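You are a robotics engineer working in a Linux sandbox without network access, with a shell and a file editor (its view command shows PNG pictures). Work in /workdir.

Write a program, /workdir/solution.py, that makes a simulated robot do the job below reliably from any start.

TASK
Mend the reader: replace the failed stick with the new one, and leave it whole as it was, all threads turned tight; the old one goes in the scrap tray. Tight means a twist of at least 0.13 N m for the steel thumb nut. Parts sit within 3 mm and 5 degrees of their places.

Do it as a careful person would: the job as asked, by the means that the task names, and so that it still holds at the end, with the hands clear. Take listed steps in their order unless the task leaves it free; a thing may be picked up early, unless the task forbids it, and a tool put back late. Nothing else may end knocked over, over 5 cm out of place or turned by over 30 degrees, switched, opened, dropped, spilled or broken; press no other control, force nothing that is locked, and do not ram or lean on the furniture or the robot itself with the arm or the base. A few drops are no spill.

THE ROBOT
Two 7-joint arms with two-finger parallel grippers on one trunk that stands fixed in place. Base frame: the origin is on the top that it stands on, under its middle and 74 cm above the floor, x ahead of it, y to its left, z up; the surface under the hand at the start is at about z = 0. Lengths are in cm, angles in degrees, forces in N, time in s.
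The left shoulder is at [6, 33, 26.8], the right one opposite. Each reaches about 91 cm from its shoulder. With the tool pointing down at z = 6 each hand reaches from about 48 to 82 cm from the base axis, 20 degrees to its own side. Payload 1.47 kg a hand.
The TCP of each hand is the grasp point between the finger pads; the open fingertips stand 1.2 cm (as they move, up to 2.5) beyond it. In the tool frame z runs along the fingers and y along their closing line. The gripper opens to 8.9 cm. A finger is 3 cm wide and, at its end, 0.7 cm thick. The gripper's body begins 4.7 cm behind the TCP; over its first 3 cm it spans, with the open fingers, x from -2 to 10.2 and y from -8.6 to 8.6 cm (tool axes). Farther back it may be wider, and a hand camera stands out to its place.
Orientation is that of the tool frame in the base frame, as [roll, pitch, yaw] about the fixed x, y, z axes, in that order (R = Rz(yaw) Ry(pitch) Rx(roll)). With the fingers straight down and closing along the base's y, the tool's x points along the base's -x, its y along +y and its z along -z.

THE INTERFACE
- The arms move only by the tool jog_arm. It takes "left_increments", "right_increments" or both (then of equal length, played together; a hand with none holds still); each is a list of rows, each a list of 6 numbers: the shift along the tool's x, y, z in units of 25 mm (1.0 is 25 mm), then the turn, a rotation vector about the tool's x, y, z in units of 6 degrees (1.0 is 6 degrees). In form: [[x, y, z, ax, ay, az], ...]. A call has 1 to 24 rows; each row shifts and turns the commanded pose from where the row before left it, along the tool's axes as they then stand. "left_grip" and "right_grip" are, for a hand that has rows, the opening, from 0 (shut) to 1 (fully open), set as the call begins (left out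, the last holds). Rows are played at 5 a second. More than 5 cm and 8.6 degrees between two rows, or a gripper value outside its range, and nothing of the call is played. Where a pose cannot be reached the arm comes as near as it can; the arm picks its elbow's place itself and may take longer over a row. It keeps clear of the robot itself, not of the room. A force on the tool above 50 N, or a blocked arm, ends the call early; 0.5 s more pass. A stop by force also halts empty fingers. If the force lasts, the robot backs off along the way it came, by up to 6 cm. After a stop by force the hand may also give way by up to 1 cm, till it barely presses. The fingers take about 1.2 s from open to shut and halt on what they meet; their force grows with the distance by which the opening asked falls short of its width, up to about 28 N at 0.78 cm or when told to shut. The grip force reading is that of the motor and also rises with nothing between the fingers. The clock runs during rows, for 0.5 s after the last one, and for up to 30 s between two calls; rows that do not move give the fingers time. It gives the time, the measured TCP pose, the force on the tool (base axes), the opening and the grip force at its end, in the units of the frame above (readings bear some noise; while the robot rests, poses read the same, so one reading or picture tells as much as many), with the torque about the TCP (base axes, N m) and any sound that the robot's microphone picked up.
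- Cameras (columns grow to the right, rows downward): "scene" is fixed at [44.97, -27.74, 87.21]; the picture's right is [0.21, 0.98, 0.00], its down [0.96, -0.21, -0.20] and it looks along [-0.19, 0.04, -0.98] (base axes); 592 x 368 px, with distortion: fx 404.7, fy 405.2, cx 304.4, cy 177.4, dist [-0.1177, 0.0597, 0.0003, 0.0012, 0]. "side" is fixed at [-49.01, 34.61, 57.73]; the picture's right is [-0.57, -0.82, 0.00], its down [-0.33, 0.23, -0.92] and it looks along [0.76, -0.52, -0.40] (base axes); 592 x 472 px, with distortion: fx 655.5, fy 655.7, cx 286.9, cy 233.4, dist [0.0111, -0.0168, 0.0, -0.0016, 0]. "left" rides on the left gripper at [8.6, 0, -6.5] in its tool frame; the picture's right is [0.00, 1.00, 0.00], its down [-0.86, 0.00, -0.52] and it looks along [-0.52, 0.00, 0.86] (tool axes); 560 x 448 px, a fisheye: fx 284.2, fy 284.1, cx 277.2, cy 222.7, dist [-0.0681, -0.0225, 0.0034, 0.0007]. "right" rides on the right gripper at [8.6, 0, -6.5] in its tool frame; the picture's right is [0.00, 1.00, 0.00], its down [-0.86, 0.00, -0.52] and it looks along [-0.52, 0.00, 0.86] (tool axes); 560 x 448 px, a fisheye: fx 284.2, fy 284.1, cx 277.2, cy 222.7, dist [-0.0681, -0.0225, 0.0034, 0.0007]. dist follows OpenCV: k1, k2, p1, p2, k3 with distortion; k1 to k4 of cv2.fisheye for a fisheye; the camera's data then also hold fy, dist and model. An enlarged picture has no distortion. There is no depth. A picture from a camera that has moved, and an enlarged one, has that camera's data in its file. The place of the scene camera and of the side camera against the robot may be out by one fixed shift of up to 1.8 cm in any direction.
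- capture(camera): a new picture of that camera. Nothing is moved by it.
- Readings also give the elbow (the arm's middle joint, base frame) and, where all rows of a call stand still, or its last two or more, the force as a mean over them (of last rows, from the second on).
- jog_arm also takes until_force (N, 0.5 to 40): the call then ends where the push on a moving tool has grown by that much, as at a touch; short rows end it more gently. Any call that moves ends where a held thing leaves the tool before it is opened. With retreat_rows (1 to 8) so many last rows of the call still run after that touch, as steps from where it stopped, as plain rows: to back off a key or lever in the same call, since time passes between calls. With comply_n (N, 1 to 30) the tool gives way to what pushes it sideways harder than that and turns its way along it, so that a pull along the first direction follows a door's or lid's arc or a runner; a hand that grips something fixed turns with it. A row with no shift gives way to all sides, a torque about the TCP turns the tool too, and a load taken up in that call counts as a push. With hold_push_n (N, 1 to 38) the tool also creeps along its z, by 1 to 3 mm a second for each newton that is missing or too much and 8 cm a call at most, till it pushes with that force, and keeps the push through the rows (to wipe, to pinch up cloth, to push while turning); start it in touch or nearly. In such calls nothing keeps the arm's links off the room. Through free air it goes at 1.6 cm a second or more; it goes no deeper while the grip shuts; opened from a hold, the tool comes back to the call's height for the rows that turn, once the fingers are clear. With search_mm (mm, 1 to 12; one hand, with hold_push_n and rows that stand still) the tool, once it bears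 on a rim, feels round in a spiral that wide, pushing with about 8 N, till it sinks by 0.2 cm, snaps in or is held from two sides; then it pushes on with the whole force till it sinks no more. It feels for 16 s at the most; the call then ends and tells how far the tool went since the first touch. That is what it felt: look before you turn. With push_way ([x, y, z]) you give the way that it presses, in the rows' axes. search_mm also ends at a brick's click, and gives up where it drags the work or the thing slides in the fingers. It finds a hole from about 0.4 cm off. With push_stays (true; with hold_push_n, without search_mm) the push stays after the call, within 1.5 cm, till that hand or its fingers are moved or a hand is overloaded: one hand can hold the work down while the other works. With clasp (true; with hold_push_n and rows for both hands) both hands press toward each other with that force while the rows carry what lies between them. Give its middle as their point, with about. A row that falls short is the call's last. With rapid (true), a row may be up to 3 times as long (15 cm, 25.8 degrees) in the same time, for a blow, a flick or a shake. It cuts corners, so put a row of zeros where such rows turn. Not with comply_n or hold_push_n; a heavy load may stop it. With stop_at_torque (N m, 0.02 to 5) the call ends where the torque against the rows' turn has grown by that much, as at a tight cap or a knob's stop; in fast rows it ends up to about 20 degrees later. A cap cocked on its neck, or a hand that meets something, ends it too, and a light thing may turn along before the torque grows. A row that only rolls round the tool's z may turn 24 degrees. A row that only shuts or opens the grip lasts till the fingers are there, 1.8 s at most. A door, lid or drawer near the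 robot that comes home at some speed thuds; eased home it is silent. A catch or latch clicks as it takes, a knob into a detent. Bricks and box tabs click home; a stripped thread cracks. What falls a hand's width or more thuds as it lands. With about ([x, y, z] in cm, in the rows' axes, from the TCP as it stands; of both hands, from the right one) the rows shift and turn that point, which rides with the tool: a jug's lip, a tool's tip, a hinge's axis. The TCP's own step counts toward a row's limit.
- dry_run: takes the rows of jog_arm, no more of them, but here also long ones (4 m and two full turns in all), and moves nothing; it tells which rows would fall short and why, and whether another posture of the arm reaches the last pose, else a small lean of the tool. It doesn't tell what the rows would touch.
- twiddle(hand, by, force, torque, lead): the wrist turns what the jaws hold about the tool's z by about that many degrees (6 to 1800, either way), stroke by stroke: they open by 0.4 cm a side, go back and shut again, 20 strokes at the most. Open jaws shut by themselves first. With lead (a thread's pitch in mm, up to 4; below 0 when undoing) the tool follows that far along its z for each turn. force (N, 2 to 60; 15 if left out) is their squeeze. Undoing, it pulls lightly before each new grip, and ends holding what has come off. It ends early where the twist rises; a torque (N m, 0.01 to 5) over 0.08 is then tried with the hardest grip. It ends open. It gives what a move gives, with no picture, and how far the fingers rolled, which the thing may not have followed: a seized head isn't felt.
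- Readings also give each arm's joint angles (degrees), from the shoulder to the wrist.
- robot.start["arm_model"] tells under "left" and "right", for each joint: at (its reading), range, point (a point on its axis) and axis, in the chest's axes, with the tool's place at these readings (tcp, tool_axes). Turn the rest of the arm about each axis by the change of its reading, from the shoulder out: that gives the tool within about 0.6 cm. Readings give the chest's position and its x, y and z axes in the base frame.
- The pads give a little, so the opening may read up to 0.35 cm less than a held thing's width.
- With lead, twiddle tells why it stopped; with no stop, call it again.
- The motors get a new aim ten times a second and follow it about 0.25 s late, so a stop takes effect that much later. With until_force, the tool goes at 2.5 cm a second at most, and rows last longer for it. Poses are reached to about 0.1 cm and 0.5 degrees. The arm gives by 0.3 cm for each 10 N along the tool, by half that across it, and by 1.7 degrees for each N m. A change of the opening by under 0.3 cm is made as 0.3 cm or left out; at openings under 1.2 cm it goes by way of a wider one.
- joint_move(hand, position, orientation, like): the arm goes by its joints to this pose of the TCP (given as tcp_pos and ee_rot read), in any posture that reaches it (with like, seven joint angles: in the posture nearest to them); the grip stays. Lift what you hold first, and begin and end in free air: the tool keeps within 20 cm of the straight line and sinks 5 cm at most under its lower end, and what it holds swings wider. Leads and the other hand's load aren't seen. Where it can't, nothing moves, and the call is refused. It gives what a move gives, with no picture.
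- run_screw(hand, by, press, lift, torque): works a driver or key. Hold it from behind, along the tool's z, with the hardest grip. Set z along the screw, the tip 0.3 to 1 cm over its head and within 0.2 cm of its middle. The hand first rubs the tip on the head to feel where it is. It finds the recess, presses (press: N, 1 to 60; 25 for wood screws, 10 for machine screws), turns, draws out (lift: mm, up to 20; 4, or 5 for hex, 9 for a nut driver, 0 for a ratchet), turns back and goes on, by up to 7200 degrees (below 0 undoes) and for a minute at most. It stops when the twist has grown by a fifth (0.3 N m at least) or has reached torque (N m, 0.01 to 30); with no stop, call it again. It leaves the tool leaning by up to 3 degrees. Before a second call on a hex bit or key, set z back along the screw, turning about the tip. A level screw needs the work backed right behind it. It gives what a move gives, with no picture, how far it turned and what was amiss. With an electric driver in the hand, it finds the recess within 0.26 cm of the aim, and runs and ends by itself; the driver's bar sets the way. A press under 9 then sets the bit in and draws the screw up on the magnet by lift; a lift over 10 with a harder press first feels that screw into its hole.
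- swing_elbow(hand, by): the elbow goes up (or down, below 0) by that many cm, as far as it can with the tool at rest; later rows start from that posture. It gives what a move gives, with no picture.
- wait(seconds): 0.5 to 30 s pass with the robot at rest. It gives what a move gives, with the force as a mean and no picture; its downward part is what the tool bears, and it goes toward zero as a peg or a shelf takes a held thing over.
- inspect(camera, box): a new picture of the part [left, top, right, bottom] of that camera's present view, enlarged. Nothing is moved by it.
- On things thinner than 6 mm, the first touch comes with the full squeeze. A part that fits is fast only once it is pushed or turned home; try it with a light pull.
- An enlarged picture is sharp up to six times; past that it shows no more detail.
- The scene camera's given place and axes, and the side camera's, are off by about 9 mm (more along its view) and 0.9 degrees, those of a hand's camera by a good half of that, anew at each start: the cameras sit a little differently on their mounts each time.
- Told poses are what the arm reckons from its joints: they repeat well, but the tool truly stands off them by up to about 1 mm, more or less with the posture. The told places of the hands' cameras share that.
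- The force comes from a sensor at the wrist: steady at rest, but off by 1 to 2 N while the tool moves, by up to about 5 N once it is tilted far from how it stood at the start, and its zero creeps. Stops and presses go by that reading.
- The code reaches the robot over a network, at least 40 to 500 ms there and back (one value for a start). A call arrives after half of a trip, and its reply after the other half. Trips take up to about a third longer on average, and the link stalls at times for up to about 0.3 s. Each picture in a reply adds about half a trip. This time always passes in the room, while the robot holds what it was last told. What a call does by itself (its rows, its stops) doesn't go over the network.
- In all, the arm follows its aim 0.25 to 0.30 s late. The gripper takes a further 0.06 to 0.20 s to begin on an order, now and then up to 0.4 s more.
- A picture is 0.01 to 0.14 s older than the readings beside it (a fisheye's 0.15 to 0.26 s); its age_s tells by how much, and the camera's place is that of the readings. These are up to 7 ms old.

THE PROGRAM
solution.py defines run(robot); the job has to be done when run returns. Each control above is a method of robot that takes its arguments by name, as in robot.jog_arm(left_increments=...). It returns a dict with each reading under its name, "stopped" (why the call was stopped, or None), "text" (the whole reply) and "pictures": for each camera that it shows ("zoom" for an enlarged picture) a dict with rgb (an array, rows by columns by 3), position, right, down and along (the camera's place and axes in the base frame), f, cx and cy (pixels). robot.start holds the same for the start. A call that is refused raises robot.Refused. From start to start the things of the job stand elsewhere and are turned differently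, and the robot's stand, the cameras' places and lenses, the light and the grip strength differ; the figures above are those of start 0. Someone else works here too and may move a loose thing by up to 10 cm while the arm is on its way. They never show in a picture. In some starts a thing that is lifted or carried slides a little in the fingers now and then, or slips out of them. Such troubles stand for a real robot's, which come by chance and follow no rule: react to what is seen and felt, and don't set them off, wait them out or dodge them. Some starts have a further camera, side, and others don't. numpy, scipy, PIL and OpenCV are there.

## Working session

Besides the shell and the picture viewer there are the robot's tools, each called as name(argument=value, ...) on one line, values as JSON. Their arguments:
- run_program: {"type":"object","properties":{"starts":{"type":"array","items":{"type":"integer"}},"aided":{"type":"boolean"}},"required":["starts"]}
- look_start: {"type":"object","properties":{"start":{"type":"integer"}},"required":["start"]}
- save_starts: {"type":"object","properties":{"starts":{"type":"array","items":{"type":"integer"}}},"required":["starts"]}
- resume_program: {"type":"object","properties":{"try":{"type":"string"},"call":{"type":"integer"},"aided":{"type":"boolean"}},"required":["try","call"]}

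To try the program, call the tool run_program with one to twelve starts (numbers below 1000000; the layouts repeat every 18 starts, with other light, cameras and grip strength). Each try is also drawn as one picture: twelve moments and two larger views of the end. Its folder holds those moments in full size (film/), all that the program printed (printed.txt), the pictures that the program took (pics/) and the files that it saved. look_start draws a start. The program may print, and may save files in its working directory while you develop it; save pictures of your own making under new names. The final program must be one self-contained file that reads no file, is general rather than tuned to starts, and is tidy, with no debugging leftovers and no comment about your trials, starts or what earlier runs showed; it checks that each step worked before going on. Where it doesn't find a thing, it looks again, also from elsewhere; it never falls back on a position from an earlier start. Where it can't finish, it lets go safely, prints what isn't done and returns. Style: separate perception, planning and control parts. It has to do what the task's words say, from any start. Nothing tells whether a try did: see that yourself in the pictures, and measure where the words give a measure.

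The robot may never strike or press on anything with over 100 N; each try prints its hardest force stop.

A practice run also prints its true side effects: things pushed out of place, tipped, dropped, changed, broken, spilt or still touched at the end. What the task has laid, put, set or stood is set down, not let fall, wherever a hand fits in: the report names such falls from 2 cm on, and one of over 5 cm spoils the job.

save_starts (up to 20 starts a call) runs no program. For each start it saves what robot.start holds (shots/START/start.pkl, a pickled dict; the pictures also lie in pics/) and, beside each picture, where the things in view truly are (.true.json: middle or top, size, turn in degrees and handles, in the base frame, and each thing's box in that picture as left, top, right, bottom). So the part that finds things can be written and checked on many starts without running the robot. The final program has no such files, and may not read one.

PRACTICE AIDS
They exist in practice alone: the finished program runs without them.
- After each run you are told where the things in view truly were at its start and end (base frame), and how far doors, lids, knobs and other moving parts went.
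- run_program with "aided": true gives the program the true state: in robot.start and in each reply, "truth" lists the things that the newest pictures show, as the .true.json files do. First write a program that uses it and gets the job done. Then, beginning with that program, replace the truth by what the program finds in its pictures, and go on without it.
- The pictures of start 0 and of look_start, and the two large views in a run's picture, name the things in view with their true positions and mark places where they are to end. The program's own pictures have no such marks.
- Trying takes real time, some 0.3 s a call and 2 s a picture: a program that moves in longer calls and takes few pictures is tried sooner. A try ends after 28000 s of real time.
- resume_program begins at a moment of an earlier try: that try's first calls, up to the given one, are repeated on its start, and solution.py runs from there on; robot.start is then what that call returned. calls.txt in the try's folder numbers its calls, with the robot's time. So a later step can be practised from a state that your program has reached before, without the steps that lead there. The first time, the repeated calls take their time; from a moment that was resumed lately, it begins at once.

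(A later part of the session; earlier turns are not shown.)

```bash
cd /workdir && ls && wc -l src/*.py && cat src/00_head.py src/10_parts.py
```

```text
dev
pics
runs
shots
solution.py
src
src_v31
start0
   171 src/00_head.py
   274 src/10_parts.py
   248 src/20_vision.py
   214 src/25_search.py
   131 src/27_world.py
    98 src/30_arms.py
   247 src/33_planner.py
   146 src/36_grasps.py
   236 src/40_arm.py
   184 src/43_scout.py
   222 src/46_handler.py
   333 src/50_job.py
  2504 total
"""Mends the M.2 stick reader: takes it apart, swaps the stick and builds it up again.

Lengths are in cm, angles in degrees, forces in N.  Poses are 4 x 4 matrices in the
robot's base frame.  The file has five parts: geometry, part models, perception,
planning and control; the job itself is at the end.
"""
import collections
import contextlib
import copy
import functools
import itertools

import cv2
import numpy as np
from scipy.spatial.transform import Rotation

HANDS = ("left", "right")


class Failure(Exception):
    """A step did not work."""


class Unreachable(Failure):
    """No hand gets to a pose."""


class Dropped(Failure):
    """A part has left the fingers, or the place where it was put."""


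def other_hand(hand):
    return HANDS[hand == "left"]


# ======================================================================================
# Geometry
# ======================================================================================

def shift(x=0.0, y=0.0, z=0.0):
    pose = np.eye(4)
    pose[:3, 3] = x, y, z
    return pose


def turn(x=0.0, y=0.0, z=0.0):
    """The pose of a rotation vector given in degrees."""
    pose = np.eye(4)
    pose[:3, :3] = Rotation.from_rotvec(np.radians([x, y, z])).as_matrix()
    return pose


def flat(x, y, z, yaw):
    return shift(x, y, z) @ turn(z=yaw)


def nudge(pose, step):
    """The pose moved by [x, y, z, ax, ay, az] along and about its own axes."""
    return pose @ shift(*step[:3]) @ turn(*step[3:])


def inverse(pose):
    back = np.eye(4)
    back[:3, :3] = pose[:3, :3].T
    back[:3, 3] = -pose[:3, :3].T @ pose[:3, 3]
    return back


def between(start, end):
    """The step that nudges one pose into another."""
    change = inverse(start) @ end
    return np.r_[change[:3, 3], np.degrees(Rotation.from_matrix(change[:3, :3]).as_rotvec())]


def apart(first, second):
    """Distance and angle between two poses."""
    step = between(first, second)
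    return np.linalg.norm(step[:3]), np.linalg.norm(step[3:])


def carry(pose, points):
    return np.asarray(points, float) @ pose[:3, :3].T + pose[:3, 3]


def place_of(pose):
    return pose[:3, 3].copy()


def yaw_of(pose):
    return np.degrees(np.arctan2(pose[1, 0], pose[0, 0]))


def lean_of(pose):
    """Angle between the pose's z and the vertical."""
    return np.degrees(np.arccos(np.clip(pose[2, 2], -1, 1)))


def raised(pose, height):
    return shift(z=height) @ pose


def wrap(angle):
    return (angle + 180) % 360 - 180


def unit(vectors):
    return vectors / np.maximum(np.linalg.norm(vectors, axis=-1, keepdims=True), 1e-9)


def pointing_down(azimuth, tilt=0.0):
    """A tool with its camera toward the azimuth; tilt > 0 leans the wrist to that side."""
    return turn(z=azimuth) @ turn(y=tilt) @ turn(x=180)


def rectangle(x0, x1, half):
    return np.array([[x0, -half], [x1, -half], [x1, half], [x0, half]], float)


def polygon(x, y, radius, sides=16, phase=0.0):
    angles = np.radians(phase) + np.arange(sides) * 2 * np.pi / sides
    return np.c_[x + radius * np.cos(angles), y + radius * np.sin(angles)]


class Solid:
    """A convex body, as the half spaces normal . point <= offset."""

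    def __init__(self, normals, offsets):
        self.normals, self.offsets = normals, offsets

    @classmethod
    def prism(cls, outline, bottom, top):
        sides = np.roll(outline, -1, 0) - outline
        normals = unit(np.c_[sides[:, 1], -sides[:, 0], np.zeros(len(sides))])
        offsets = (normals[:, :2] * outline).sum(1)
        return cls(np.vstack([normals, [0, 0, 1], [0, 0, -1]]), np.r_[offsets, top, -bottom])

    @classmethod
    def box(cls, x, y, z):
        return cls(np.vstack([np.eye(3), -np.eye(3)]),
                   np.array([x[1], y[1], z[1], -x[0], -y[0], -z[0]], float))

    def moved(self, pose):
        normals = self.normals @ pose[:3, :3].T
        return Solid(normals, self.offsets + normals @ pose[:3, 3])

    def grown(self, margin):
        return Solid(self.normals, self.offsets + margin)

    def distance(self, points):
        """A lower bound of each point's distance; below 0 inside."""
        return (points @ self.normals.T - self.offsets).max(-1)

    def hides(self, points, eye):
        """Whether the body lies between each point and the eye."""
        near = points @ self.normals.T - self.offsets + 0.004
        far = self.normals @ eye - self.offsets + 0.004
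        slope = far - near
        crossing = -near / np.where(np.abs(slope) < 1e-9, 1e-9, slope)
        enters = np.where(slope < 0, crossing, 0).max(1)
        leaves = np.where(slope >= 0, crossing, 1).min(1)
        return np.maximum(enters, 0) < np.minimum(leaves, 1)


class Ball:
    def __init__(self, middle, radius):
        self.middle, self.radius = middle, radius

    def hides(self, points, eye):
        """Whether the ball lies on the line from each point to the eye."""
        toward = self.middle - eye
        return unit(points - eye) @ toward > np.sqrt(max(toward @ toward - self.radius ** 2, 0))
# ======================================================================================
# Part models.  Each part's frame lies under its middle, x along it; the reader's x
# points to the socket.
# ======================================================================================

STUD_X, STUD_TOP, PLATE_TOP = 8.0, 3.9, 1.2
NUTS = ("first nut", "second nut")
SEATS = {"old stick": shift(0.6, 0, 1.4), "new stick": shift(0.6, 0, 1.4), "plug": shift(-4.2, 0, 1.62),
         "heat sink": shift(z=2.2), "hood": shift(z=2.6),
         "first nut": shift(-STUD_X, 0, 2.9), "second nut": shift(STUD_X, 0, 2.9)}
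THREAD_LENGTH = 0.5     # a nut that has run off its thread rests this much above its seat
STICK_TRAVEL = 0.57     # a stick lifts out this far behind its seat
NUT_HEIGHT, STICK_HEIGHT, PIN_LENGTH, TRAY_FLOOR = 1.1, 0.8, 0.8, 0.4


class Shape:
    """What the cameras can see of a part: edges, round rods, solids and coloured spots.

    face: the height of the face by which it is best known from above.
    repeat: the turn after which it looks the same, 0 for a round part.
    echoes: shifts along x that bring some of its edges onto others.
    telltales: the colours without which it is something else.
    """

    def __init__(self, face, repeat, spacing=0.2, echoes=(), telltales=()):
        self.face, self.repeat, self.spacing, self.echoes, self.telltales = face, repeat, spacing, echoes, telltales
        self.points, self.tangents, self.weights = np.zeros((0, 3)), np.zeros((0, 3)), np.zeros(0)
        self.rods, self.blocks, self.solids, self.spots = [], [], [], {}

    @property
    def radius(self):
        return np.linalg.norm(self.points[:, :2], axis=1).max()

    def _add(self, points, tangents, weight):
        self.points = np.vstack([self.points, points])
        self.tangents = np.vstack([self.tangents, tangents])
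        self.weights = np.r_[self.weights, np.full(len(points), weight)]

    def line(self, start, end, weight=1.0, trim=0.1):
        start, end = np.array(start, float), np.array(end, float)
        length, way = np.linalg.norm(end - start), unit(end - start)
        count = max(2, round((length - 2 * trim) / self.spacing))
        steps = trim + (np.arange(count) + 0.5) / count * (length - 2 * trim)
        self._add(start + steps[:, None] * way, np.tile(way, (count, 1)), weight)

    def loop(self, outline, z, weight=1.0, trim=0.1, sides=None):
        for side in range(len(outline)) if sides is None else sides:
            self.line([*outline[side], z], [*outline[(side + 1) % len(outline)], z], weight, trim)

    def circle(self, x, y, z, radius, weight=1.0):
        ring = polygon(0, 0, 1, max(16, round(2 * np.pi * radius / self.spacing)), 4)
        self._add(np.c_[[x, y] + radius * ring, np.full(len(ring), z)],
                  np.c_[-ring[:, 1], ring[:, 0], np.zeros(len(ring))], weight)

    def rod(self, x, y, radius, bottom, top, weight=1.0):
        self.rods.append((np.array([x, y]), radius, bottom, top, weight))
        self.block(polygon(x, y, radius - 0.005), bottom, top)

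    def block(self, outline, bottom, top):
        self.blocks.append((outline, bottom, top))
        self.solids.append(Solid.prism(outline, bottom, top))

    def slab(self, outline, bottom, top, trim=0.1):
        self.loop(outline, top, trim=trim)
        self.block(outline, bottom, top)

    def add_spots(self, colour, spots):
        self.spots[colour] = np.vstack([self.spots.get(colour, np.zeros((0, 3))), spots])

    def paint(self, colour, xs, ys, z):
        self.add_spots(colour, list(itertools.product(xs, ys, [z])))

    def paint_round(self, colour, radius, z):
        self.add_spots(colour, np.c_[polygon(0, 0, radius + 0.02, 8), np.full(8, z)])

    def corners(self):
        return np.vstack([np.c_[outline, np.full(len(outline), z)]
                          for outline, bottom, top in self.blocks for z in (bottom, top)])

    def edges_for(self, eye):
        """All edge points with their tangents and weights; a rod's sides depend on the eye."""
        points, tangents, weights = [self.points], [self.tangents], [self.weights]
        for middle, radius, bottom, top, weight in self.rods:
            toward = eye[:2] - middle
            if weight and np.linalg.norm(toward) > 4 * radius:
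                heights = np.linspace(bottom + 0.1, top - 0.1, 8)
                for side in (-1, 1):
                    angle = np.arctan2(toward[1], toward[0]) + side * np.arccos(radius / np.linalg.norm(toward))
                    foot = middle + radius * np.array([np.cos(angle), np.sin(angle)])
                    points.append(np.c_[np.tile(foot, (8, 1)), heights])
                    tangents.append(np.tile([0.0, 0.0, 1.0], (8, 1)))
                    weights.append(np.full(8, weight))
        return np.vstack(points), np.vstack(tangents), np.concatenate(weights)

    def add(self, other, pose):
        """Takes in another shape that stands upright at this pose."""
        rotation, (x, y, z) = pose[:2, :2].T, place_of(pose)
        self.points = np.vstack([self.points, carry(pose, other.points)])
        self.tangents = np.vstack([self.tangents, other.tangents @ pose[:3, :3].T])
        self.weights = np.r_[self.weights, other.weights]
        self.rods += [(middle @ rotation + [x, y], radius, bottom + z, top + z, weight)
                      for middle, radius, bottom, top, weight in other.rods]
        for outline, bottom, top in other.blocks:
            self.block(outline @ rotation + [x, y], bottom + z, top + z)
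        for colour, spots in other.spots.items():
            self.add_spots(colour, carry(pose, spots))
        if other.radius > self.radius / 2 and other.face + z > self.face:
            self.face, self.repeat = other.face + z, min(self.repeat, other.repeat)


def base_shape():
    shape = Shape(PLATE_TOP, 360)
    shape.slab(rectangle(-9.4, 9.4, 3.3), 0, PLATE_TOP - 0.01)
    shape.loop(rectangle(-3.4, 6.6, 2.4), PLATE_TOP)
    shape.slab(rectangle(4.0, 4.8, 1.3), PLATE_TOP, 1.92)
    shape.paint("blue", np.linspace(-2.5, 6, 6), (-1.9, 1.9), PLATE_TOP)
    shape.paint("grey", np.linspace(-8.5, 8.5, 6), (-2.85, 2.85), PLATE_TOP)
    for x in (-STUD_X, STUD_X):
        shape.slab(polygon(x, 0, 0.6, 6, 30), PLATE_TOP, 2.2, trim=0.05)
        shape.rod(x, 0, 0.25, 2.2, STUD_TOP - 0.15)
        shape.block(polygon(x, 0, 0.17), STUD_TOP - 0.15, STUD_TOP)
    return shape


def sink_shape():
    shape = Shape(0.4, 180)
    shape.slab(rectangle(-9, 9, 2.2), 0, 0.4, trim=0.25)
    shape.loop(rectangle(-9, 9, 2.2), 0, 0.3, trim=0.25)
    shape.loop(rectangle(-3.1, 3.1, 2.15), 1.7, 0.5, sides=(0, 2))
    shape.block(rectangle(-3.1, 3.1, 2.15), 0.4, 1.7)
    for side in (-1, 1):
        shape.circle(side * STUD_X, 0, 0.4, 0.295)
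        shape.circle(side * 4.2, 0, 0.4, 0.85)
    shape.paint("grey", (-7, -6, 6, 7), (-1.5, 1.5), 0.4)
    return shape


def hood_shape():
    shape = Shape(2.4, 180)
    shape.slab(rectangle(-5.55, 5.55, 2.4), 0, 2.4, trim=0.2)
    shape.loop(rectangle(-2, 2, 2), 2.4)
    shape.slab(rectangle(-9, 9, 1.4), 0, 0.3, trim=0.2)
    shape.loop(rectangle(-9, 9, 1.4), 0, 0.3, trim=0.2)
    for side in (-1, 1):
        shape.circle(side * STUD_X, 0, 0.3, 0.295)
    shape.paint("blue", (-4.8, -3.8, -2.8, 2.8, 3.8, 4.8), (-1.6, 0, 1.6), 2.4)
    shape.paint("dark", (-1.3, 0, 1.3), (-1.3, 0, 1.3), 2.4)
    return shape


def nut_shape():
    shape = Shape(NUT_HEIGHT, 0, spacing=0.1)
    shape.circle(0, 0, NUT_HEIGHT, 1.02, 0.5)
    shape.circle(0, 0, NUT_HEIGHT, 0.28)
    shape.block(polygon(0, 0, 1.0), 0, NUT_HEIGHT)
    shape.paint("grey", (-0.5, 0.5), (-0.5, 0.5), NUT_HEIGHT)
    return shape


def plug_shape():
    shape = Shape(1.25, 0, spacing=0.1)
    shape.circle(0, 0, 1.21, 0.735, 0.5)
    shape.circle(0, 0, 0, 0.75, 0.5)
    shape.rod(0, 0, 0.75, 0, 1.2)
    shape.block(polygon(0, 0, 0.22), -PIN_LENGTH, 0)
    shape.paint("yellow", (-0.3, 0, 0.3), (-0.3, 0, 0.3), 1.25)
    return shape


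def fallen_nut_shape():
    shape = Shape(NUT_HEIGHT, 0, spacing=0.1)
    shape.rod(0, 0, 1.06, 0.08, NUT_HEIGHT - 0.08)
    shape.block(polygon(0, 0, 0.95), 0, NUT_HEIGHT)
    for z, paint in ((0, -0.04), (NUT_HEIGHT, NUT_HEIGHT)):
        shape.circle(0, 0, z, 1.02, 0.5)
        shape.circle(0, 0, z, 0.28)
        shape.paint("grey", (-0.5, 0.5), (-0.5, 0.5), paint)
    return shape


def fallen_plug_shape():
    shape = plug_shape()
    shape.rod(0, 0, 0.25, -PIN_LENGTH, 0)
    shape.circle(0, 0, -PIN_LENGTH, 0.2, 0.5)
    for radius, z in ((0.75, 0.3), (0.75, 0.9), (0.25, -0.5)):
        shape.paint_round("yellow", radius, z)
    return shape


def stick_shape(label):
    shape = Shape(STICK_HEIGHT, 360, spacing=0.15, echoes=(-0.8, -0.4, 0.4, 0.8), telltales=(label, "copper"))
    shape.slab(rectangle(-3.37, 3.4, 1.1), 0, STICK_HEIGHT - 0.01)
    shape.loop(rectangle(-3.0, 3.0, 0.95), STICK_HEIGHT - 0.01)
    shape.loop(rectangle(-4.38, -3.37, 1.1), 0.22, sides=(0, 2, 3))
    shape.block(rectangle(-4.38, -3.37, 1.1), 0.1, 0.22)
    shape.block(rectangle(3.4, 3.82, 0.95), 0.1, 0.22)
    shape.paint(label, (-2.75, 2.75), (-0.6, 0, 0.6), STICK_HEIGHT)
    shape.paint("copper", (-3.2, 3.2), (-0.6, 0, 0.6), STICK_HEIGHT)
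    shape.paint("green", (-4.2, -3.9), (-0.7, 0, 0.7), 0.22)
    return shape


def tray_shape():
    shape = Shape(2.2, 180, spacing=0.3)
    shape.loop(rectangle(-6.5, 6.5, 3.75), 2.2, trim=1.0)
    shape.block(rectangle(-6.3, 6.3, 3.55), 0, TRAY_FLOOR)
    for side in (-1, 1):
        shape.block(rectangle(-6.4, 6.4, 0.15) + [0, side * 3.5], 0, 2.1)
        shape.block(rectangle(-0.15, 0.15, 3.6) + [side * 6.25, 0], 0, 2.1)
    shape.paint("red", np.linspace(-5.5, 5.5, 6), (-2.8, 2.8), 2.2)
    shape.paint("red", (-5.5, 5.5), (-1, 1), 2.2)
    return shape


SHAPES = {"reader": base_shape(), "heat sink": sink_shape(), "hood": hood_shape(), "plug": plug_shape(),
          "first nut": nut_shape(), "second nut": nut_shape(), "tray": tray_shape(),
          "old stick": stick_shape("red"), "new stick": stick_shape("green")}


def on_its_side(radius, height):
    """The two ways in which a round part lies with its y level and its underside toward x."""
    return [shift(z=radius) @ turn(y=-90) @ turn(z=spin) @ shift(z=-height / 2) for spin in (0, 180)]


UPRIGHT = np.eye(4)
LYING = {"plug": on_its_side(0.75, 1.25), **dict.fromkeys(NUTS, on_its_side(1.06, NUT_HEIGHT))}
FALLEN_SHAPES = {**SHAPES, "plug": fallen_plug_shape(), **dict.fromkeys(NUTS, fallen_nut_shape())}


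def rests_of(name):
    """The ways in which a part may come to rest after a fall."""
    return [UPRIGHT] + LYING.get(name, [])[:1] + [shift(z=1.25) @ turn(x=180)] * (name == "plug")


def finger_reach(opening):
    """How far the fingertips stand beyond the TCP."""
    return np.sqrt(5.5 ** 2 - (opening / 2 - 0.9) ** 2) - 3.0


def hand_boxes(opening):
    """The hand as boxes (x, y, z) in the tool frame: four for the fingers, then the rest."""
    tip, half = finger_reach(opening), opening / 2
    knuckle = 5.3 + 0.38 * opening
    boxes = []
    for side in (-1, 1):
        boxes.append(((-1.6, 1.6), sorted((side * half, side * (half + 0.75))), (tip - 4.7, tip)))
        boxes.append(((-0.9, 0.9), sorted((side * half, side * (half + 1.6))), (tip - 4.7, tip - 1.15)))
    return boxes + [((-1.8, 1.8), (-half - 2.2, half + 2.2), (-5.0, tip - 3.8)),
                    ((-1.8, 1.8), (-knuckle, knuckle), (-8.5, -4.0)),
                    ((-2.9, 2.9), (-5.2, 5.2), (-8.5, -4.7)),
                    ((-3.8, 3.8), (-5.3, 5.3), (-18.5, -8.5)),
                    ((-5.7, -3.4), (-2.2, 2.2), (-12.7, -8.5)),
                    ((3.8, 8.0), (-0.6, 0.6), (-14.0, -8.5)),
                    ((7.4, 11.2), (-1.8, 1.8), (-10.5, -6.8)),
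                    ((-3.9, 3.9), (-3.9, 3.9), (-29.5, -18.5))]


def hand_solids(tool, opening):
    return [Solid.box(*box).moved(tool) for box in hand_boxes(opening)]


def box_edges(box, spacing):
    """Points along a box's edges."""
    axes = [np.linspace(low, high, int((high - low) / spacing) + 2) for low, high in box]
    grid = np.array(list(itertools.product(*axes)))
    return grid[sum(np.isin(grid[:, k], box[k]) * 1 for k in range(3)) >= 2]


def finger_points(opening):
    return np.vstack([box_edges(box, 0.35) for box in hand_boxes(opening)[:4]])


def hand_points(opening):
    return np.vstack([box_edges(box, 1.2) for box in hand_boxes(opening)])
```

```bash
cd /workdir && cat src/20_vision.py src/25_search.py
```

```text
# ======================================================================================
# Perception
# ======================================================================================

def camera_pose(picture):
    pose = np.eye(4)
    axes = np.column_stack([picture["right"], picture["down"], picture["along"]])
    pose[:3, :3] = Rotation.from_matrix(axes).as_matrix()
    pose[:3, 3] = picture["position"]
    return pose


class View:
    """A picture, the camera that took it and the bodies that may stand in its way."""

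    def __init__(self, picture, pose, screens=(), tool=None):
        self.lens = {key: value for key, value in picture.items() if key != "rgb"}
        self.rgb = np.ascontiguousarray(picture["rgb"])
        self.pose, self.screens, self.tool = pose, list(screens), tool
        self.size = np.array(self.rgb.shape[1::-1])
        self.smooth = cv2.GaussianBlur(self.rgb.astype(np.float32), (0, 0), 1.0)

    @property
    def eye(self):
        return self.pose[:3, 3]

    def project(self, points):
        return project(self.lens, self.pose, points)

    def scale(self, point):
        """Pixels for each cm at this point."""
        return self.lens["f"] / np.linalg.norm(point - self.eye)

    def sees(self, points, solids=(), border=3):
        pixels = self.project(points)
        seen = ((pixels > border) & (pixels < self.size - 1 - border)).all(1)
        seen &= unit(points - self.eye) @ self.pose[:3, 2] > 0.45
        for solid in itertools.chain(solids, self.screens):
            seen[seen] = ~solid.hides(points[seen], self.eye)
        return seen

    def colours(self, pixels):
        """The smoothed colours at an array of pixels of shape (rows, columns, 2)."""
        return cv2.remap(self.smooth, pixels.astype(np.float32), None, cv2.INTER_LINEAR,
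                         borderMode=cv2.BORDER_REPLICATE)


def project(lens, pose, points):
    local = (points - pose[:3, 3]) @ pose[:3, :3]
    xy = local[..., :2] / np.maximum(local[..., 2:], 1e-3)
    model, k = lens.get("model"), lens.get("dist")
    if model == "fisheye":
        radius = np.maximum(np.linalg.norm(xy, axis=-1, keepdims=True), 1e-9)
        angle = np.arctan(radius)
        xy = xy / radius * angle * np.polyval([k[3], k[2], k[1], k[0], 1], angle ** 2)
    elif k is not None:
        x, y = xy[..., 0], xy[..., 1]
        square = np.minimum(x * x + y * y, 4.0)
        gain = np.polyval([k[4], k[1], k[0], 1], square)
        xy = np.stack([x * gain + 2 * k[2] * x * y + k[3] * (square + 2 * x * x),
                       y * gain + k[2] * (square + 2 * y * y) + 2 * k[3] * x * y], -1)
    return xy * [lens["f"], lens.get("fy", lens["f"])] + [lens["cx"], lens["cy"]]


class Camera:
    """Takes whole or enlarged pictures with one of the robot's cameras."""

    def __init__(self, robot, name):
        picture = robot.start["pictures"][name]
        self.robot, self.name = robot, name
        self.first = View(picture, camera_pose(picture))

    def view(self, pose, screens, points=None, tool=None):
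        """A view from this pose, enlarged to the points if there are any."""
        if points is None:
            return View(self.robot.capture(camera=self.name)["pictures"][self.name], pose, screens, tool)
        size = self.first.size
        pixels = np.clip(project(self.first.lens, pose, points), 0, size)
        low, high = pixels.min(0), pixels.max(0)
        half = np.minimum(max((high - low)[0] / 2, (high - low)[1] / 1.6, 45) * np.array([1, 0.8]), size / 2 - 1)
        middle = np.clip((low + high) / 2, half, size - half)
        box = [int(value) for value in (*(middle - half), *(middle + half))]
        return View(self.robot.inspect(camera=self.name, box=box)["pictures"]["zoom"], pose, screens, tool)


class Outline:
    """The edge points of a shape that one view shows, and the picture's contrast across them."""

    PITCH = 0.5     # pixels between the samples across an edge

    def __init__(self, view, shape, pose, reach, others=()):
        points, tangents, weights = shape.edges_for(carry(inverse(pose), view.eye))
        world = carry(pose, points)
        solids = [solid.moved(pose) for solid in shape.solids] + list(others)
        seen = view.sees(world, solids)
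        self.view, self.points, self.weights = view, points[seen], weights[seen]
        self.lengthwise = tangents[seen, 0] ** 2
        self.share = weights[seen].sum() / weights.sum()
        self.pixels = view.project(world[seen])
        along = unit(view.project(world[seen] + 0.01 * tangents[seen] @ pose[:3, :3].T) - self.pixels)
        self.normals = np.c_[-along[:, 1], along[:, 0]]
        self.half = int(np.ceil((reach + 3) / self.PITCH))
        self.offsets = np.arange(-self.half, self.half + 1) * self.PITCH
        self.contrast = np.zeros((len(self.points), len(self.offsets)), np.float32)
        if len(self.points):
            across = self.pixels[:, None] + self.offsets[None, :, None] * self.normals[:, None]
            colours = np.mean([view.colours(across + step * along[:, None]) for step in (-2, 0, 2)], 0)
            slope = np.gradient(colours, self.PITCH, axis=1)
            self.contrast = np.linalg.norm(slope, axis=2) / np.sqrt(3)

    def offsets_at(self, pose, camera=None):
        """How far each point lies across its edge, in pixels, for another pose or camera."""
        camera = self.view.pose if camera is None else camera
        pixels = project(self.view.lens, camera, carry(pose, self.points))
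        return ((pixels - self.pixels) * self.normals).sum(1)

    def rates(self, pose):
        """The change of those offsets with each of the pose's six steps."""
        here = self.offsets_at(pose)
        return np.column_stack([(self.offsets_at(nudge(pose, 0.01 * axis)) - here) / 0.01
                                for axis in np.eye(6)])

    def ridges(self, width):
        """Near 1 on an edge of the picture, falling off within that many pixels."""
        strength = self.contrast / (self.contrast + 3.0) * self.peaks()
        span = int(2 * width / self.PITCH) + 1
        spread = np.zeros_like(strength)
        padded = np.pad(strength, ((0, 0), (span, span)))
        for k in range(-span, span + 1):
            fade = np.exp(-0.5 * (k * self.PITCH / width) ** 2)
            spread = np.maximum(spread, fade * padded[:, span + k:span + k + strength.shape[1]])
        return spread

    def peaks(self):
        c = self.contrast
        found = np.zeros(c.shape, bool)
        found[:, 1:-1] = (c[:, 1:-1] >= c[:, :-2]) & (c[:, 1:-1] > c[:, 2:]) & (c[:, 1:-1] > 1.2)
        return found

    def nearest_edges(self, offsets, width):
        """For each point the offset of the likeliest edge near it, and that edge's strength."""
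        c, rows = self.contrast, np.arange(len(self.contrast))
        merit = np.sqrt(c) * self.peaks() * np.exp(-0.5 * ((self.offsets - offsets[:, None]) / width) ** 2)
        best = np.clip(merit.argmax(1), 1, c.shape[1] - 2)
        before, peak, after = c[rows, best - 1], c[rows, best], c[rows, best + 1]
        fine = 0.5 * (before - after) / np.minimum(before - 2 * peak + after, -1e-6)
        strength = np.where(merit[rows, best] > 0.02, peak / (peak + 3.0), 0)
        return self.offsets[best] + np.clip(fine, -1, 1) * self.PITCH, strength


class Fit:
    """A shape's pose, the share of its edges that was in view and the share of those found."""

    def __init__(self, pose, seen=0.0, found=0.0):
        self.pose, self.seen, self.found = pose, seen, found


def outlines_near(views, shape, pose, reach, others=()):
    """The outlines in those views that show enough of the shape, for poses up to so many cm off."""
    outlines = [Outline(view, shape, pose, 5 + 1.3 * reach * view.scale(place_of(pose)), others) for view in views]
    return [outline for outline in outlines if len(outline.points) >= 8]


def edge_scores(outlines, pose, steps, coarseness):
    """How many points each step from the pose puts on edges, blurred by that share of the steps' spread."""
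    scores = np.zeros(len(steps))
    for outline in outlines:
        offsets = outline.rates(pose).astype(np.float32) @ steps.T.astype(np.float32)
        ridges = outline.ridges(max(coarseness * offsets.std(), 1.0)) * outline.weights[:, None]
        index = np.rint(offsets / outline.PITCH).astype(np.int32) + outline.half
        scores += np.take_along_axis(ridges, np.clip(index, 0, 2 * outline.half), 1).sum(0)
    return scores


def best_on_grid(outlines, pose, spans):
    """The pose within the spans of its six steps that puts the most points on edges."""
    count = 17 if np.count_nonzero(spans) <= 3 else 11
    steps = np.array(list(itertools.product(*[np.linspace(-span, span, count) if span else [0.0] for span in spans])))
    return nudge(pose, steps[edge_scores(outlines, pose, steps, 1.6 / (count - 1)).argmax()])


def robust_weights(misses, strength, width):
    return strength / (1 + (misses / (0.5 * width)) ** 2) ** 2


def fit_shape(views, shape, guess, spans, slack=(0, 0, 0, 0, 0, 0), others=()):
    """Finds a shape near a guess.

    spans: how far to search along the guess's six steps (four of them at most).
    slack: how far the remaining steps are likely to be off.
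    """
    pose, spans = guess, np.array(spans, float)
    for lengths in (spans, spans / 3, spans / 9, 0 * spans):
        reach = np.hypot(np.linalg.norm(lengths[:3]), np.radians(max(lengths[3:])) * shape.radius)
        outlines = outlines_near(views, shape, pose, reach, others)
        if not outlines:
            return Fit(guess)
        if lengths.any():
            pose = best_on_grid(outlines, pose, lengths)
    prior = 1 / np.maximum(np.maximum(spans, slack), 1e-5) ** 2
    for width in (3.0, 2.5, 2.0, 1.5, 1.5, 1.2):
        normal, pull = np.diag(prior), -prior * between(guess, pose)
        for outline in outlines:
            offsets, rates = outline.offsets_at(pose), outline.rates(pose)
            edges, strength = outline.nearest_edges(offsets, width)
            weights = 0.3 * outline.weights * robust_weights(edges - offsets, strength, width)
            normal = normal + rates.T @ (rates * weights[:, None])
            pull = pull + rates.T @ (weights * (edges - offsets))
        pose = nudge(pose, np.linalg.solve(normal, pull))
    found, total = np.full(2, 0.5), np.ones(2)    # lengthwise edges and the others, as each may match alone
    for outline in outlines:
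        offsets = outline.offsets_at(pose)
        tolerance = max(1.2, 0.045 * outline.view.scale(place_of(pose)))
        edges, strength = outline.nearest_edges(offsets, tolerance)
        weights = outline.weights * np.array([outline.lengthwise, 1 - outline.lengthwise])
        found += weights @ ((np.abs(edges - offsets) < tolerance) & (strength > 0.35))
        total += weights.sum(1)
    return Fit(pose, max(outline.share for outline in outlines), np.sqrt(np.prod(found / total)))


def fit_mount(views, shape, poses, mount):
    """A hand camera's pose on its tool, from views of one shape at rest.

    poses: the shape's pose as each view alone gives it with the mount as it stands.
    """
    matches = []
    for view, pose in zip(views, poses):
        outline = Outline(view, shape, pose, 4)
        edges, strength = outline.nearest_edges(np.zeros(len(outline.points)), 1.5)
        matches.append((outline, edges, outline.weights * robust_weights(edges, strength, 1.5)))
    start = flat(*np.mean([place_of(pose)[:2] for pose in poses], 0), 0, yaw_of(poses[0]))

    def unpack(x):
        return nudge(mount, x[:6]), nudge(start, [x[6], x[7], 0, *x[8:]])

    def misses(x):
        camera, pose = unpack(x)
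        return np.concatenate([np.sqrt(weights) * (outline.offsets_at(pose, outline.view.tool @ camera) - edges)
                               for outline, edges, weights in matches])

    x = np.zeros(11)
    for _ in range(5):
        here = misses(x)
        rates = np.column_stack([(misses(x + 0.01 * axis) - here) / 0.01 for axis in np.eye(11)])
        x = x - np.linalg.solve(rates.T @ rates + np.eye(11), rates.T @ here + x)
    return (*unpack(x), np.sqrt(np.mean(misses(x) ** 2)))


def ramp(values, low, high):
    return np.clip((values - low) / (high - low), 0, 1)


def likeness(colours, name):
    """How well an array of RGB values, rows by columns by 3, has the named colour."""
    hue, saturation, value = cv2.split(cv2.cvtColor(colours.astype(np.float32) / 255, cv2.COLOR_RGB2HSV))
    if name == "dark":
        return ramp(value, 0.5, 0.35) * ramp(saturation * value, 0.2, 0.12)
    if name == "grey":
        return ramp(saturation, 0.35, 0.2) * ramp(value, 0.1, 0.2)
    middle, spread, least = {"blue": (220, 18, 0.42), "red": (358, 14, 0.3), "copper": (24, 12, 0.26),
                             "green": (140, 28, 0.22), "yellow": (48, 12, 0.3)}[name]
    return ramp(np.abs(wrap(hue - middle)), spread + 8, spread) * ramp(saturation, least - 0.08, least + 0.08)


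def colour_match(view, shape, pose, others=()):
    """How well the shape's spots that are in view have their colours, from 0 to 1."""
    solids = [solid.moved(pose) for solid in shape.solids] + list(others)
    scores = {}
    for colour, spots in shape.spots.items():
        points = carry(pose, spots + [0, 0, 0.02])
        points = points[view.sees(points, solids)]
        if len(points):
            scores[colour] = likeness(view.colours(view.project(points)[None]), colour)[0]
    limits = [0.35 + np.mean(scores.get(colour, 0)) for colour in shape.telltales]
    return min([np.concatenate(list(scores.values())).mean() if scores else 0.4] + limits)


class Grid:
    """A lattice of places on a level plane; rows run along y and columns along x."""

    def __init__(self, low, high, step):
        self.low, self.step = np.array(low[:2], float), step
        self.xs, self.ys = (np.arange(low[k], high[k], step) for k in (0, 1))
        self.shape = len(self.ys), len(self.xs)

    def points(self, z=0.0):
        x, y = np.meshgrid(self.xs, self.ys)
        return np.dstack([x, y, np.full(x.shape, z)])

    def cells(self, points):
        return (points[..., :2] - self.low) / self.step

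    def read(self, values, points):
        cells = np.rint(self.cells(points)).astype(int)
        return values[np.clip(cells[..., 1], 0, self.shape[0] - 1), np.clip(cells[..., 0], 0, self.shape[1] - 1)]

    def fill(self, values, points, value):
        """Sets the cells under the points' convex hull."""
        hull = cv2.convexHull(np.rint(16 * self.cells(points)).astype(np.int32))
        cv2.fillConvexPoly(values, hull, float(value), shift=4)

    def disc(self, radius):
        size = 2 * int(round(radius / self.step)) + 1
        return cv2.getStructuringElement(cv2.MORPH_ELLIPSE, (size, size))

    def grown(self, values, radius):
        return cv2.dilate(values.astype(np.float32), self.disc(radius))

    def closed(self, mask, radius):
        return cv2.morphologyEx(mask.astype(np.uint8), cv2.MORPH_CLOSE, self.disc(radius),
                                borderType=cv2.BORDER_REPLICATE) > 0

    def picture(self, view, z):
        """The view's colours on the plane at this height, and where the view shows that plane."""
        points = self.points(z)
        seen = view.sees(points.reshape(-1, 3)).reshape(self.shape)
        return view.colours(view.project(points)), seen


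Sighting = collections.namedtuple("Sighting", "rating pose")


def best_of(sightings):
    return max(sightings, key=lambda sighting: sighting.rating)


def imprint(view, shape, pose, face):
    """A shape as the view casts it on the plane at height face: its edges (place, angle) and spots (colour, place)."""
    def cast(points):
        return (view.eye + (points - view.eye) * (face - view.eye[2]) / (points[:, 2:] - view.eye[2]))[:, :2]

    def shown(points):
        hidden = [solid.hides(points, carry(inverse(pose), view.eye)) for solid in shape.solids]
        return (np.abs(carry(pose, points)[:, 2] - face) < 0.7) & ~np.any(hidden, 0)

    points, tangents, _ = shape.edges_for(carry(inverse(pose), view.eye))
    chosen = np.flatnonzero(shown(points))
    chosen = chosen[np.linspace(0, len(chosen) - 1, min(len(chosen), 70)).astype(int)]
    places = cast(carry(pose, points[chosen]))
    along = cast(carry(pose, points[chosen] + 0.01 * tangents[chosen])) - places
    spots = [(colour, place) for colour, spots in shape.spots.items()
             for place in cast(carry(pose, spots[shown(spots + [0, 0, 0.02])]))]
    return list(zip(places, np.arctan2(along[:, 0], -along[:, 1]))), spots


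def search(view, shape, middle, reach, rest=UPRIGHT):
    """The three likeliest sightings of a shape within reach, which rests like this but for its place and yaw."""
    step = 0.1 if shape.radius < 2 else 0.2 if shape.radius < 6 else 0.3
    margin, middle = int((shape.radius + 2) / step), np.array(middle[:2])
    grid = Grid(middle - reach - margin * step, middle + reach + margin * step, step)
    face = carry(rest, [(0, 0, 0), (0, 0, shape.face)])[:, 2].max()
    colours, seen = grid.picture(view, face)
    dx, dy = (cv2.Sobel(colours, cv2.CV_32F, *order, scale=1 / 8) for order in ((1, 0), (0, 1)))
    energy = (dx * dx + dy * dy).mean(2) + 1e-6
    gain = seen / energy * np.sqrt(energy) / (np.sqrt(energy) + 4)
    doubled = [cv2.GaussianBlur((gain * part.mean(2)).astype(np.float32), (0, 0), 0.8)
               for part in (dx * dx - dy * dy, 2 * dx * dy)]
    tints = {name: (likeness(colours, name) * seen).astype(np.float32) for name in shape.spots}
    rows, columns = grid.shape[0] - 2 * margin, grid.shape[1] - 2 * margin

    def window(values, place):
        column, row = np.clip(np.rint((place - middle) / step).astype(int), -margin, margin) + margin
        return values[row:row + rows, column:column + columns]

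    best, best_yaw = np.full((rows, columns), -9.0), np.zeros((rows, columns))
    repeat = max(shape.repeat, 1) if abs(rest[2, 2]) > 0.5 else 360
    for yaw in np.arange(0, repeat, 4 if shape.radius > 6 else 8 if shape.radius > 2 else 15):
        edges, spots = imprint(view, shape, flat(*middle, 0, yaw) @ rest, face)
        score = np.zeros((rows, columns), np.float32)
        for place, angle in edges:
            score += window(doubled[0], place) * np.float32(np.cos(2 * angle) / len(edges))
            score += window(doubled[1], place) * np.float32(np.sin(2 * angle) / len(edges))
        for name, place in spots:
            score += window(tints[name], place) * np.float32(0.6 / len(spots))
        best_yaw[score > best] = yaw
        best = np.maximum(best, score)
    sightings = []
    for _ in range(3):
        row, column = np.unravel_index(best.argmax(), best.shape)
        pose = flat(grid.xs[column + margin], grid.ys[row + margin], 0, best_yaw[row, column])
        sightings.append(Sighting(best[row, column], pose @ rest))
        cv2.circle(best, (int(column), int(row)), int(2 / step), -9.0, -1)
    return sightings


def search_fallen(view, name, middle, reach, height_at):
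    """The likeliest poses of a part that lies anyhow, on the table or on other things."""
    shape, poses = FALLEN_SHAPES[name], []
    for rest in rests_of(name):
        sightings = [sighting for level in (0, 1.2, 2.2, 3.2, 5)
                     for sighting in search(view, shape, middle, reach, raised(rest, level))
                     if level < height_at(place_of(sighting.pose)) + 0.7]
        rays = []
        for rating, pose in sorted(sightings, key=lambda sighting: -sighting.rating):
            ray = unit(carry(pose, (0, 0, shape.face)) - view.eye)
            if rating > 0.3 and len(rays) < 4 and all(np.linalg.norm(ray - other) > 0.04 for other in rays):
                rays.append(ray)
                poses.append(pose)
    return poses


def rated(view, shape, guess, spans, slack, others):
    """Fits a shape near a guess; gives its rating, from 0 to 1, and its pose."""
    fit = fit_shape([view], shape, guess, spans, slack, others)
    colour = colour_match(view, shape, fit.pose, others)
    return Sighting(fit.found * ramp(colour, 0.1, 0.7) * min(1, fit.seen / 0.08), fit.pose)


def best_fit(view, shape, guess, spans, slack, others):
    """The same, tried also where the shape's echoes may have led the fit astray."""
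    slack, fine = np.maximum(spans, slack), np.minimum(spans, (0.15, 0.1, 0.15, 1.5, 1.5, 1))
    first = rated(view, shape, guess, spans, slack, others)
    return best_of([first] + [rated(view, shape, first.pose @ shift(x), fine, slack, others) for x in shape.echoes])


def identify(view, shape, guess, others=(), slack=(0, 0, 0, 0, 0, 0)):
    """Fits a shape at a rough pose, and the other way round if that is clearly better."""
    spans = (0.8, 0.8, 0, 0, 0, 5 if shape.repeat else 0)
    sighting = best_fit(view, shape, guess, spans, slack, others)
    if shape.repeat == 360:
        reverse = guess @ shift(shape.points[:, 0].min() + shape.points[:, 0].max()) @ turn(z=180)
        reverse = best_fit(view, shape, reverse, spans, slack, others)
        if reverse.rating > 1.1 * sighting.rating:
            return reverse
    return sighting


def fit_fallen(views, shape, guess, others, random):
    """Fits a shape in all six steps, by drawing poses about the best so far; rates it by the worst view."""
    fits = []
    for _ in range(3):
        pose, ray = guess, np.r_[unit(place_of(guess) - views[0].eye) @ guess[:3, :3], 0, 0, 0]
        spread = np.diag(np.square([0.25 + 0.06 * shape.radius, 0.3, 0.3, 10, 10, 6])) + np.outer(ray, ray)
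        for _ in range(10):
            steps = random.multivariate_normal(np.zeros(6), spread, 4000)
            reach = 2 * np.hypot(steps[:, :3].std(0).max(), np.radians(steps[:, 3:].std(0).max()) * shape.radius)
            scores = edge_scores(outlines_near(views, shape, pose, reach), pose, steps, 0.25)
            elite = steps[np.argsort(-scores)[:60]]
            pose, spread = nudge(pose, elite.mean(0)), 1.3 * np.cov(elite.T)
        pose = fit_shape(views, shape, pose, np.zeros(6), (0.2, 0.2, 0.2, 3, 3, 3)).pose
        slack = (0.05, 0.05, 0.05, 0.5, 0.5, 0.5)
        fits.append(Sighting(min(rated(view, shape, pose, np.zeros(6), slack, others).rating for view in views), pose))
    return best_of(fits)


def near(name, first, second, distance, angle):
    """Whether two poses of a part are alike, but for turns that don't show."""
    change = inverse(first) @ second
    repeat = SHAPES[name].repeat
    spin = abs(wrap(yaw_of(change) * 360 / repeat)) * repeat / 360 if repeat else 0
    return np.linalg.norm(place_of(change)) < distance and max(lean_of(change), spin) < angle


def around(pose, x, y, top):
    """The corners of a box that stands about a pose."""
    return carry(pose, list(itertools.product((-x, x), (-y, y), (0, top))))


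def frame_of(shape, pose, margin):
    """Points that frame a shape with a margin."""
    corners = carry(pose, shape.corners())
    return np.vstack([corners + [x, y, 0] for x, y in polygon(0, 0, margin, 8)])
```

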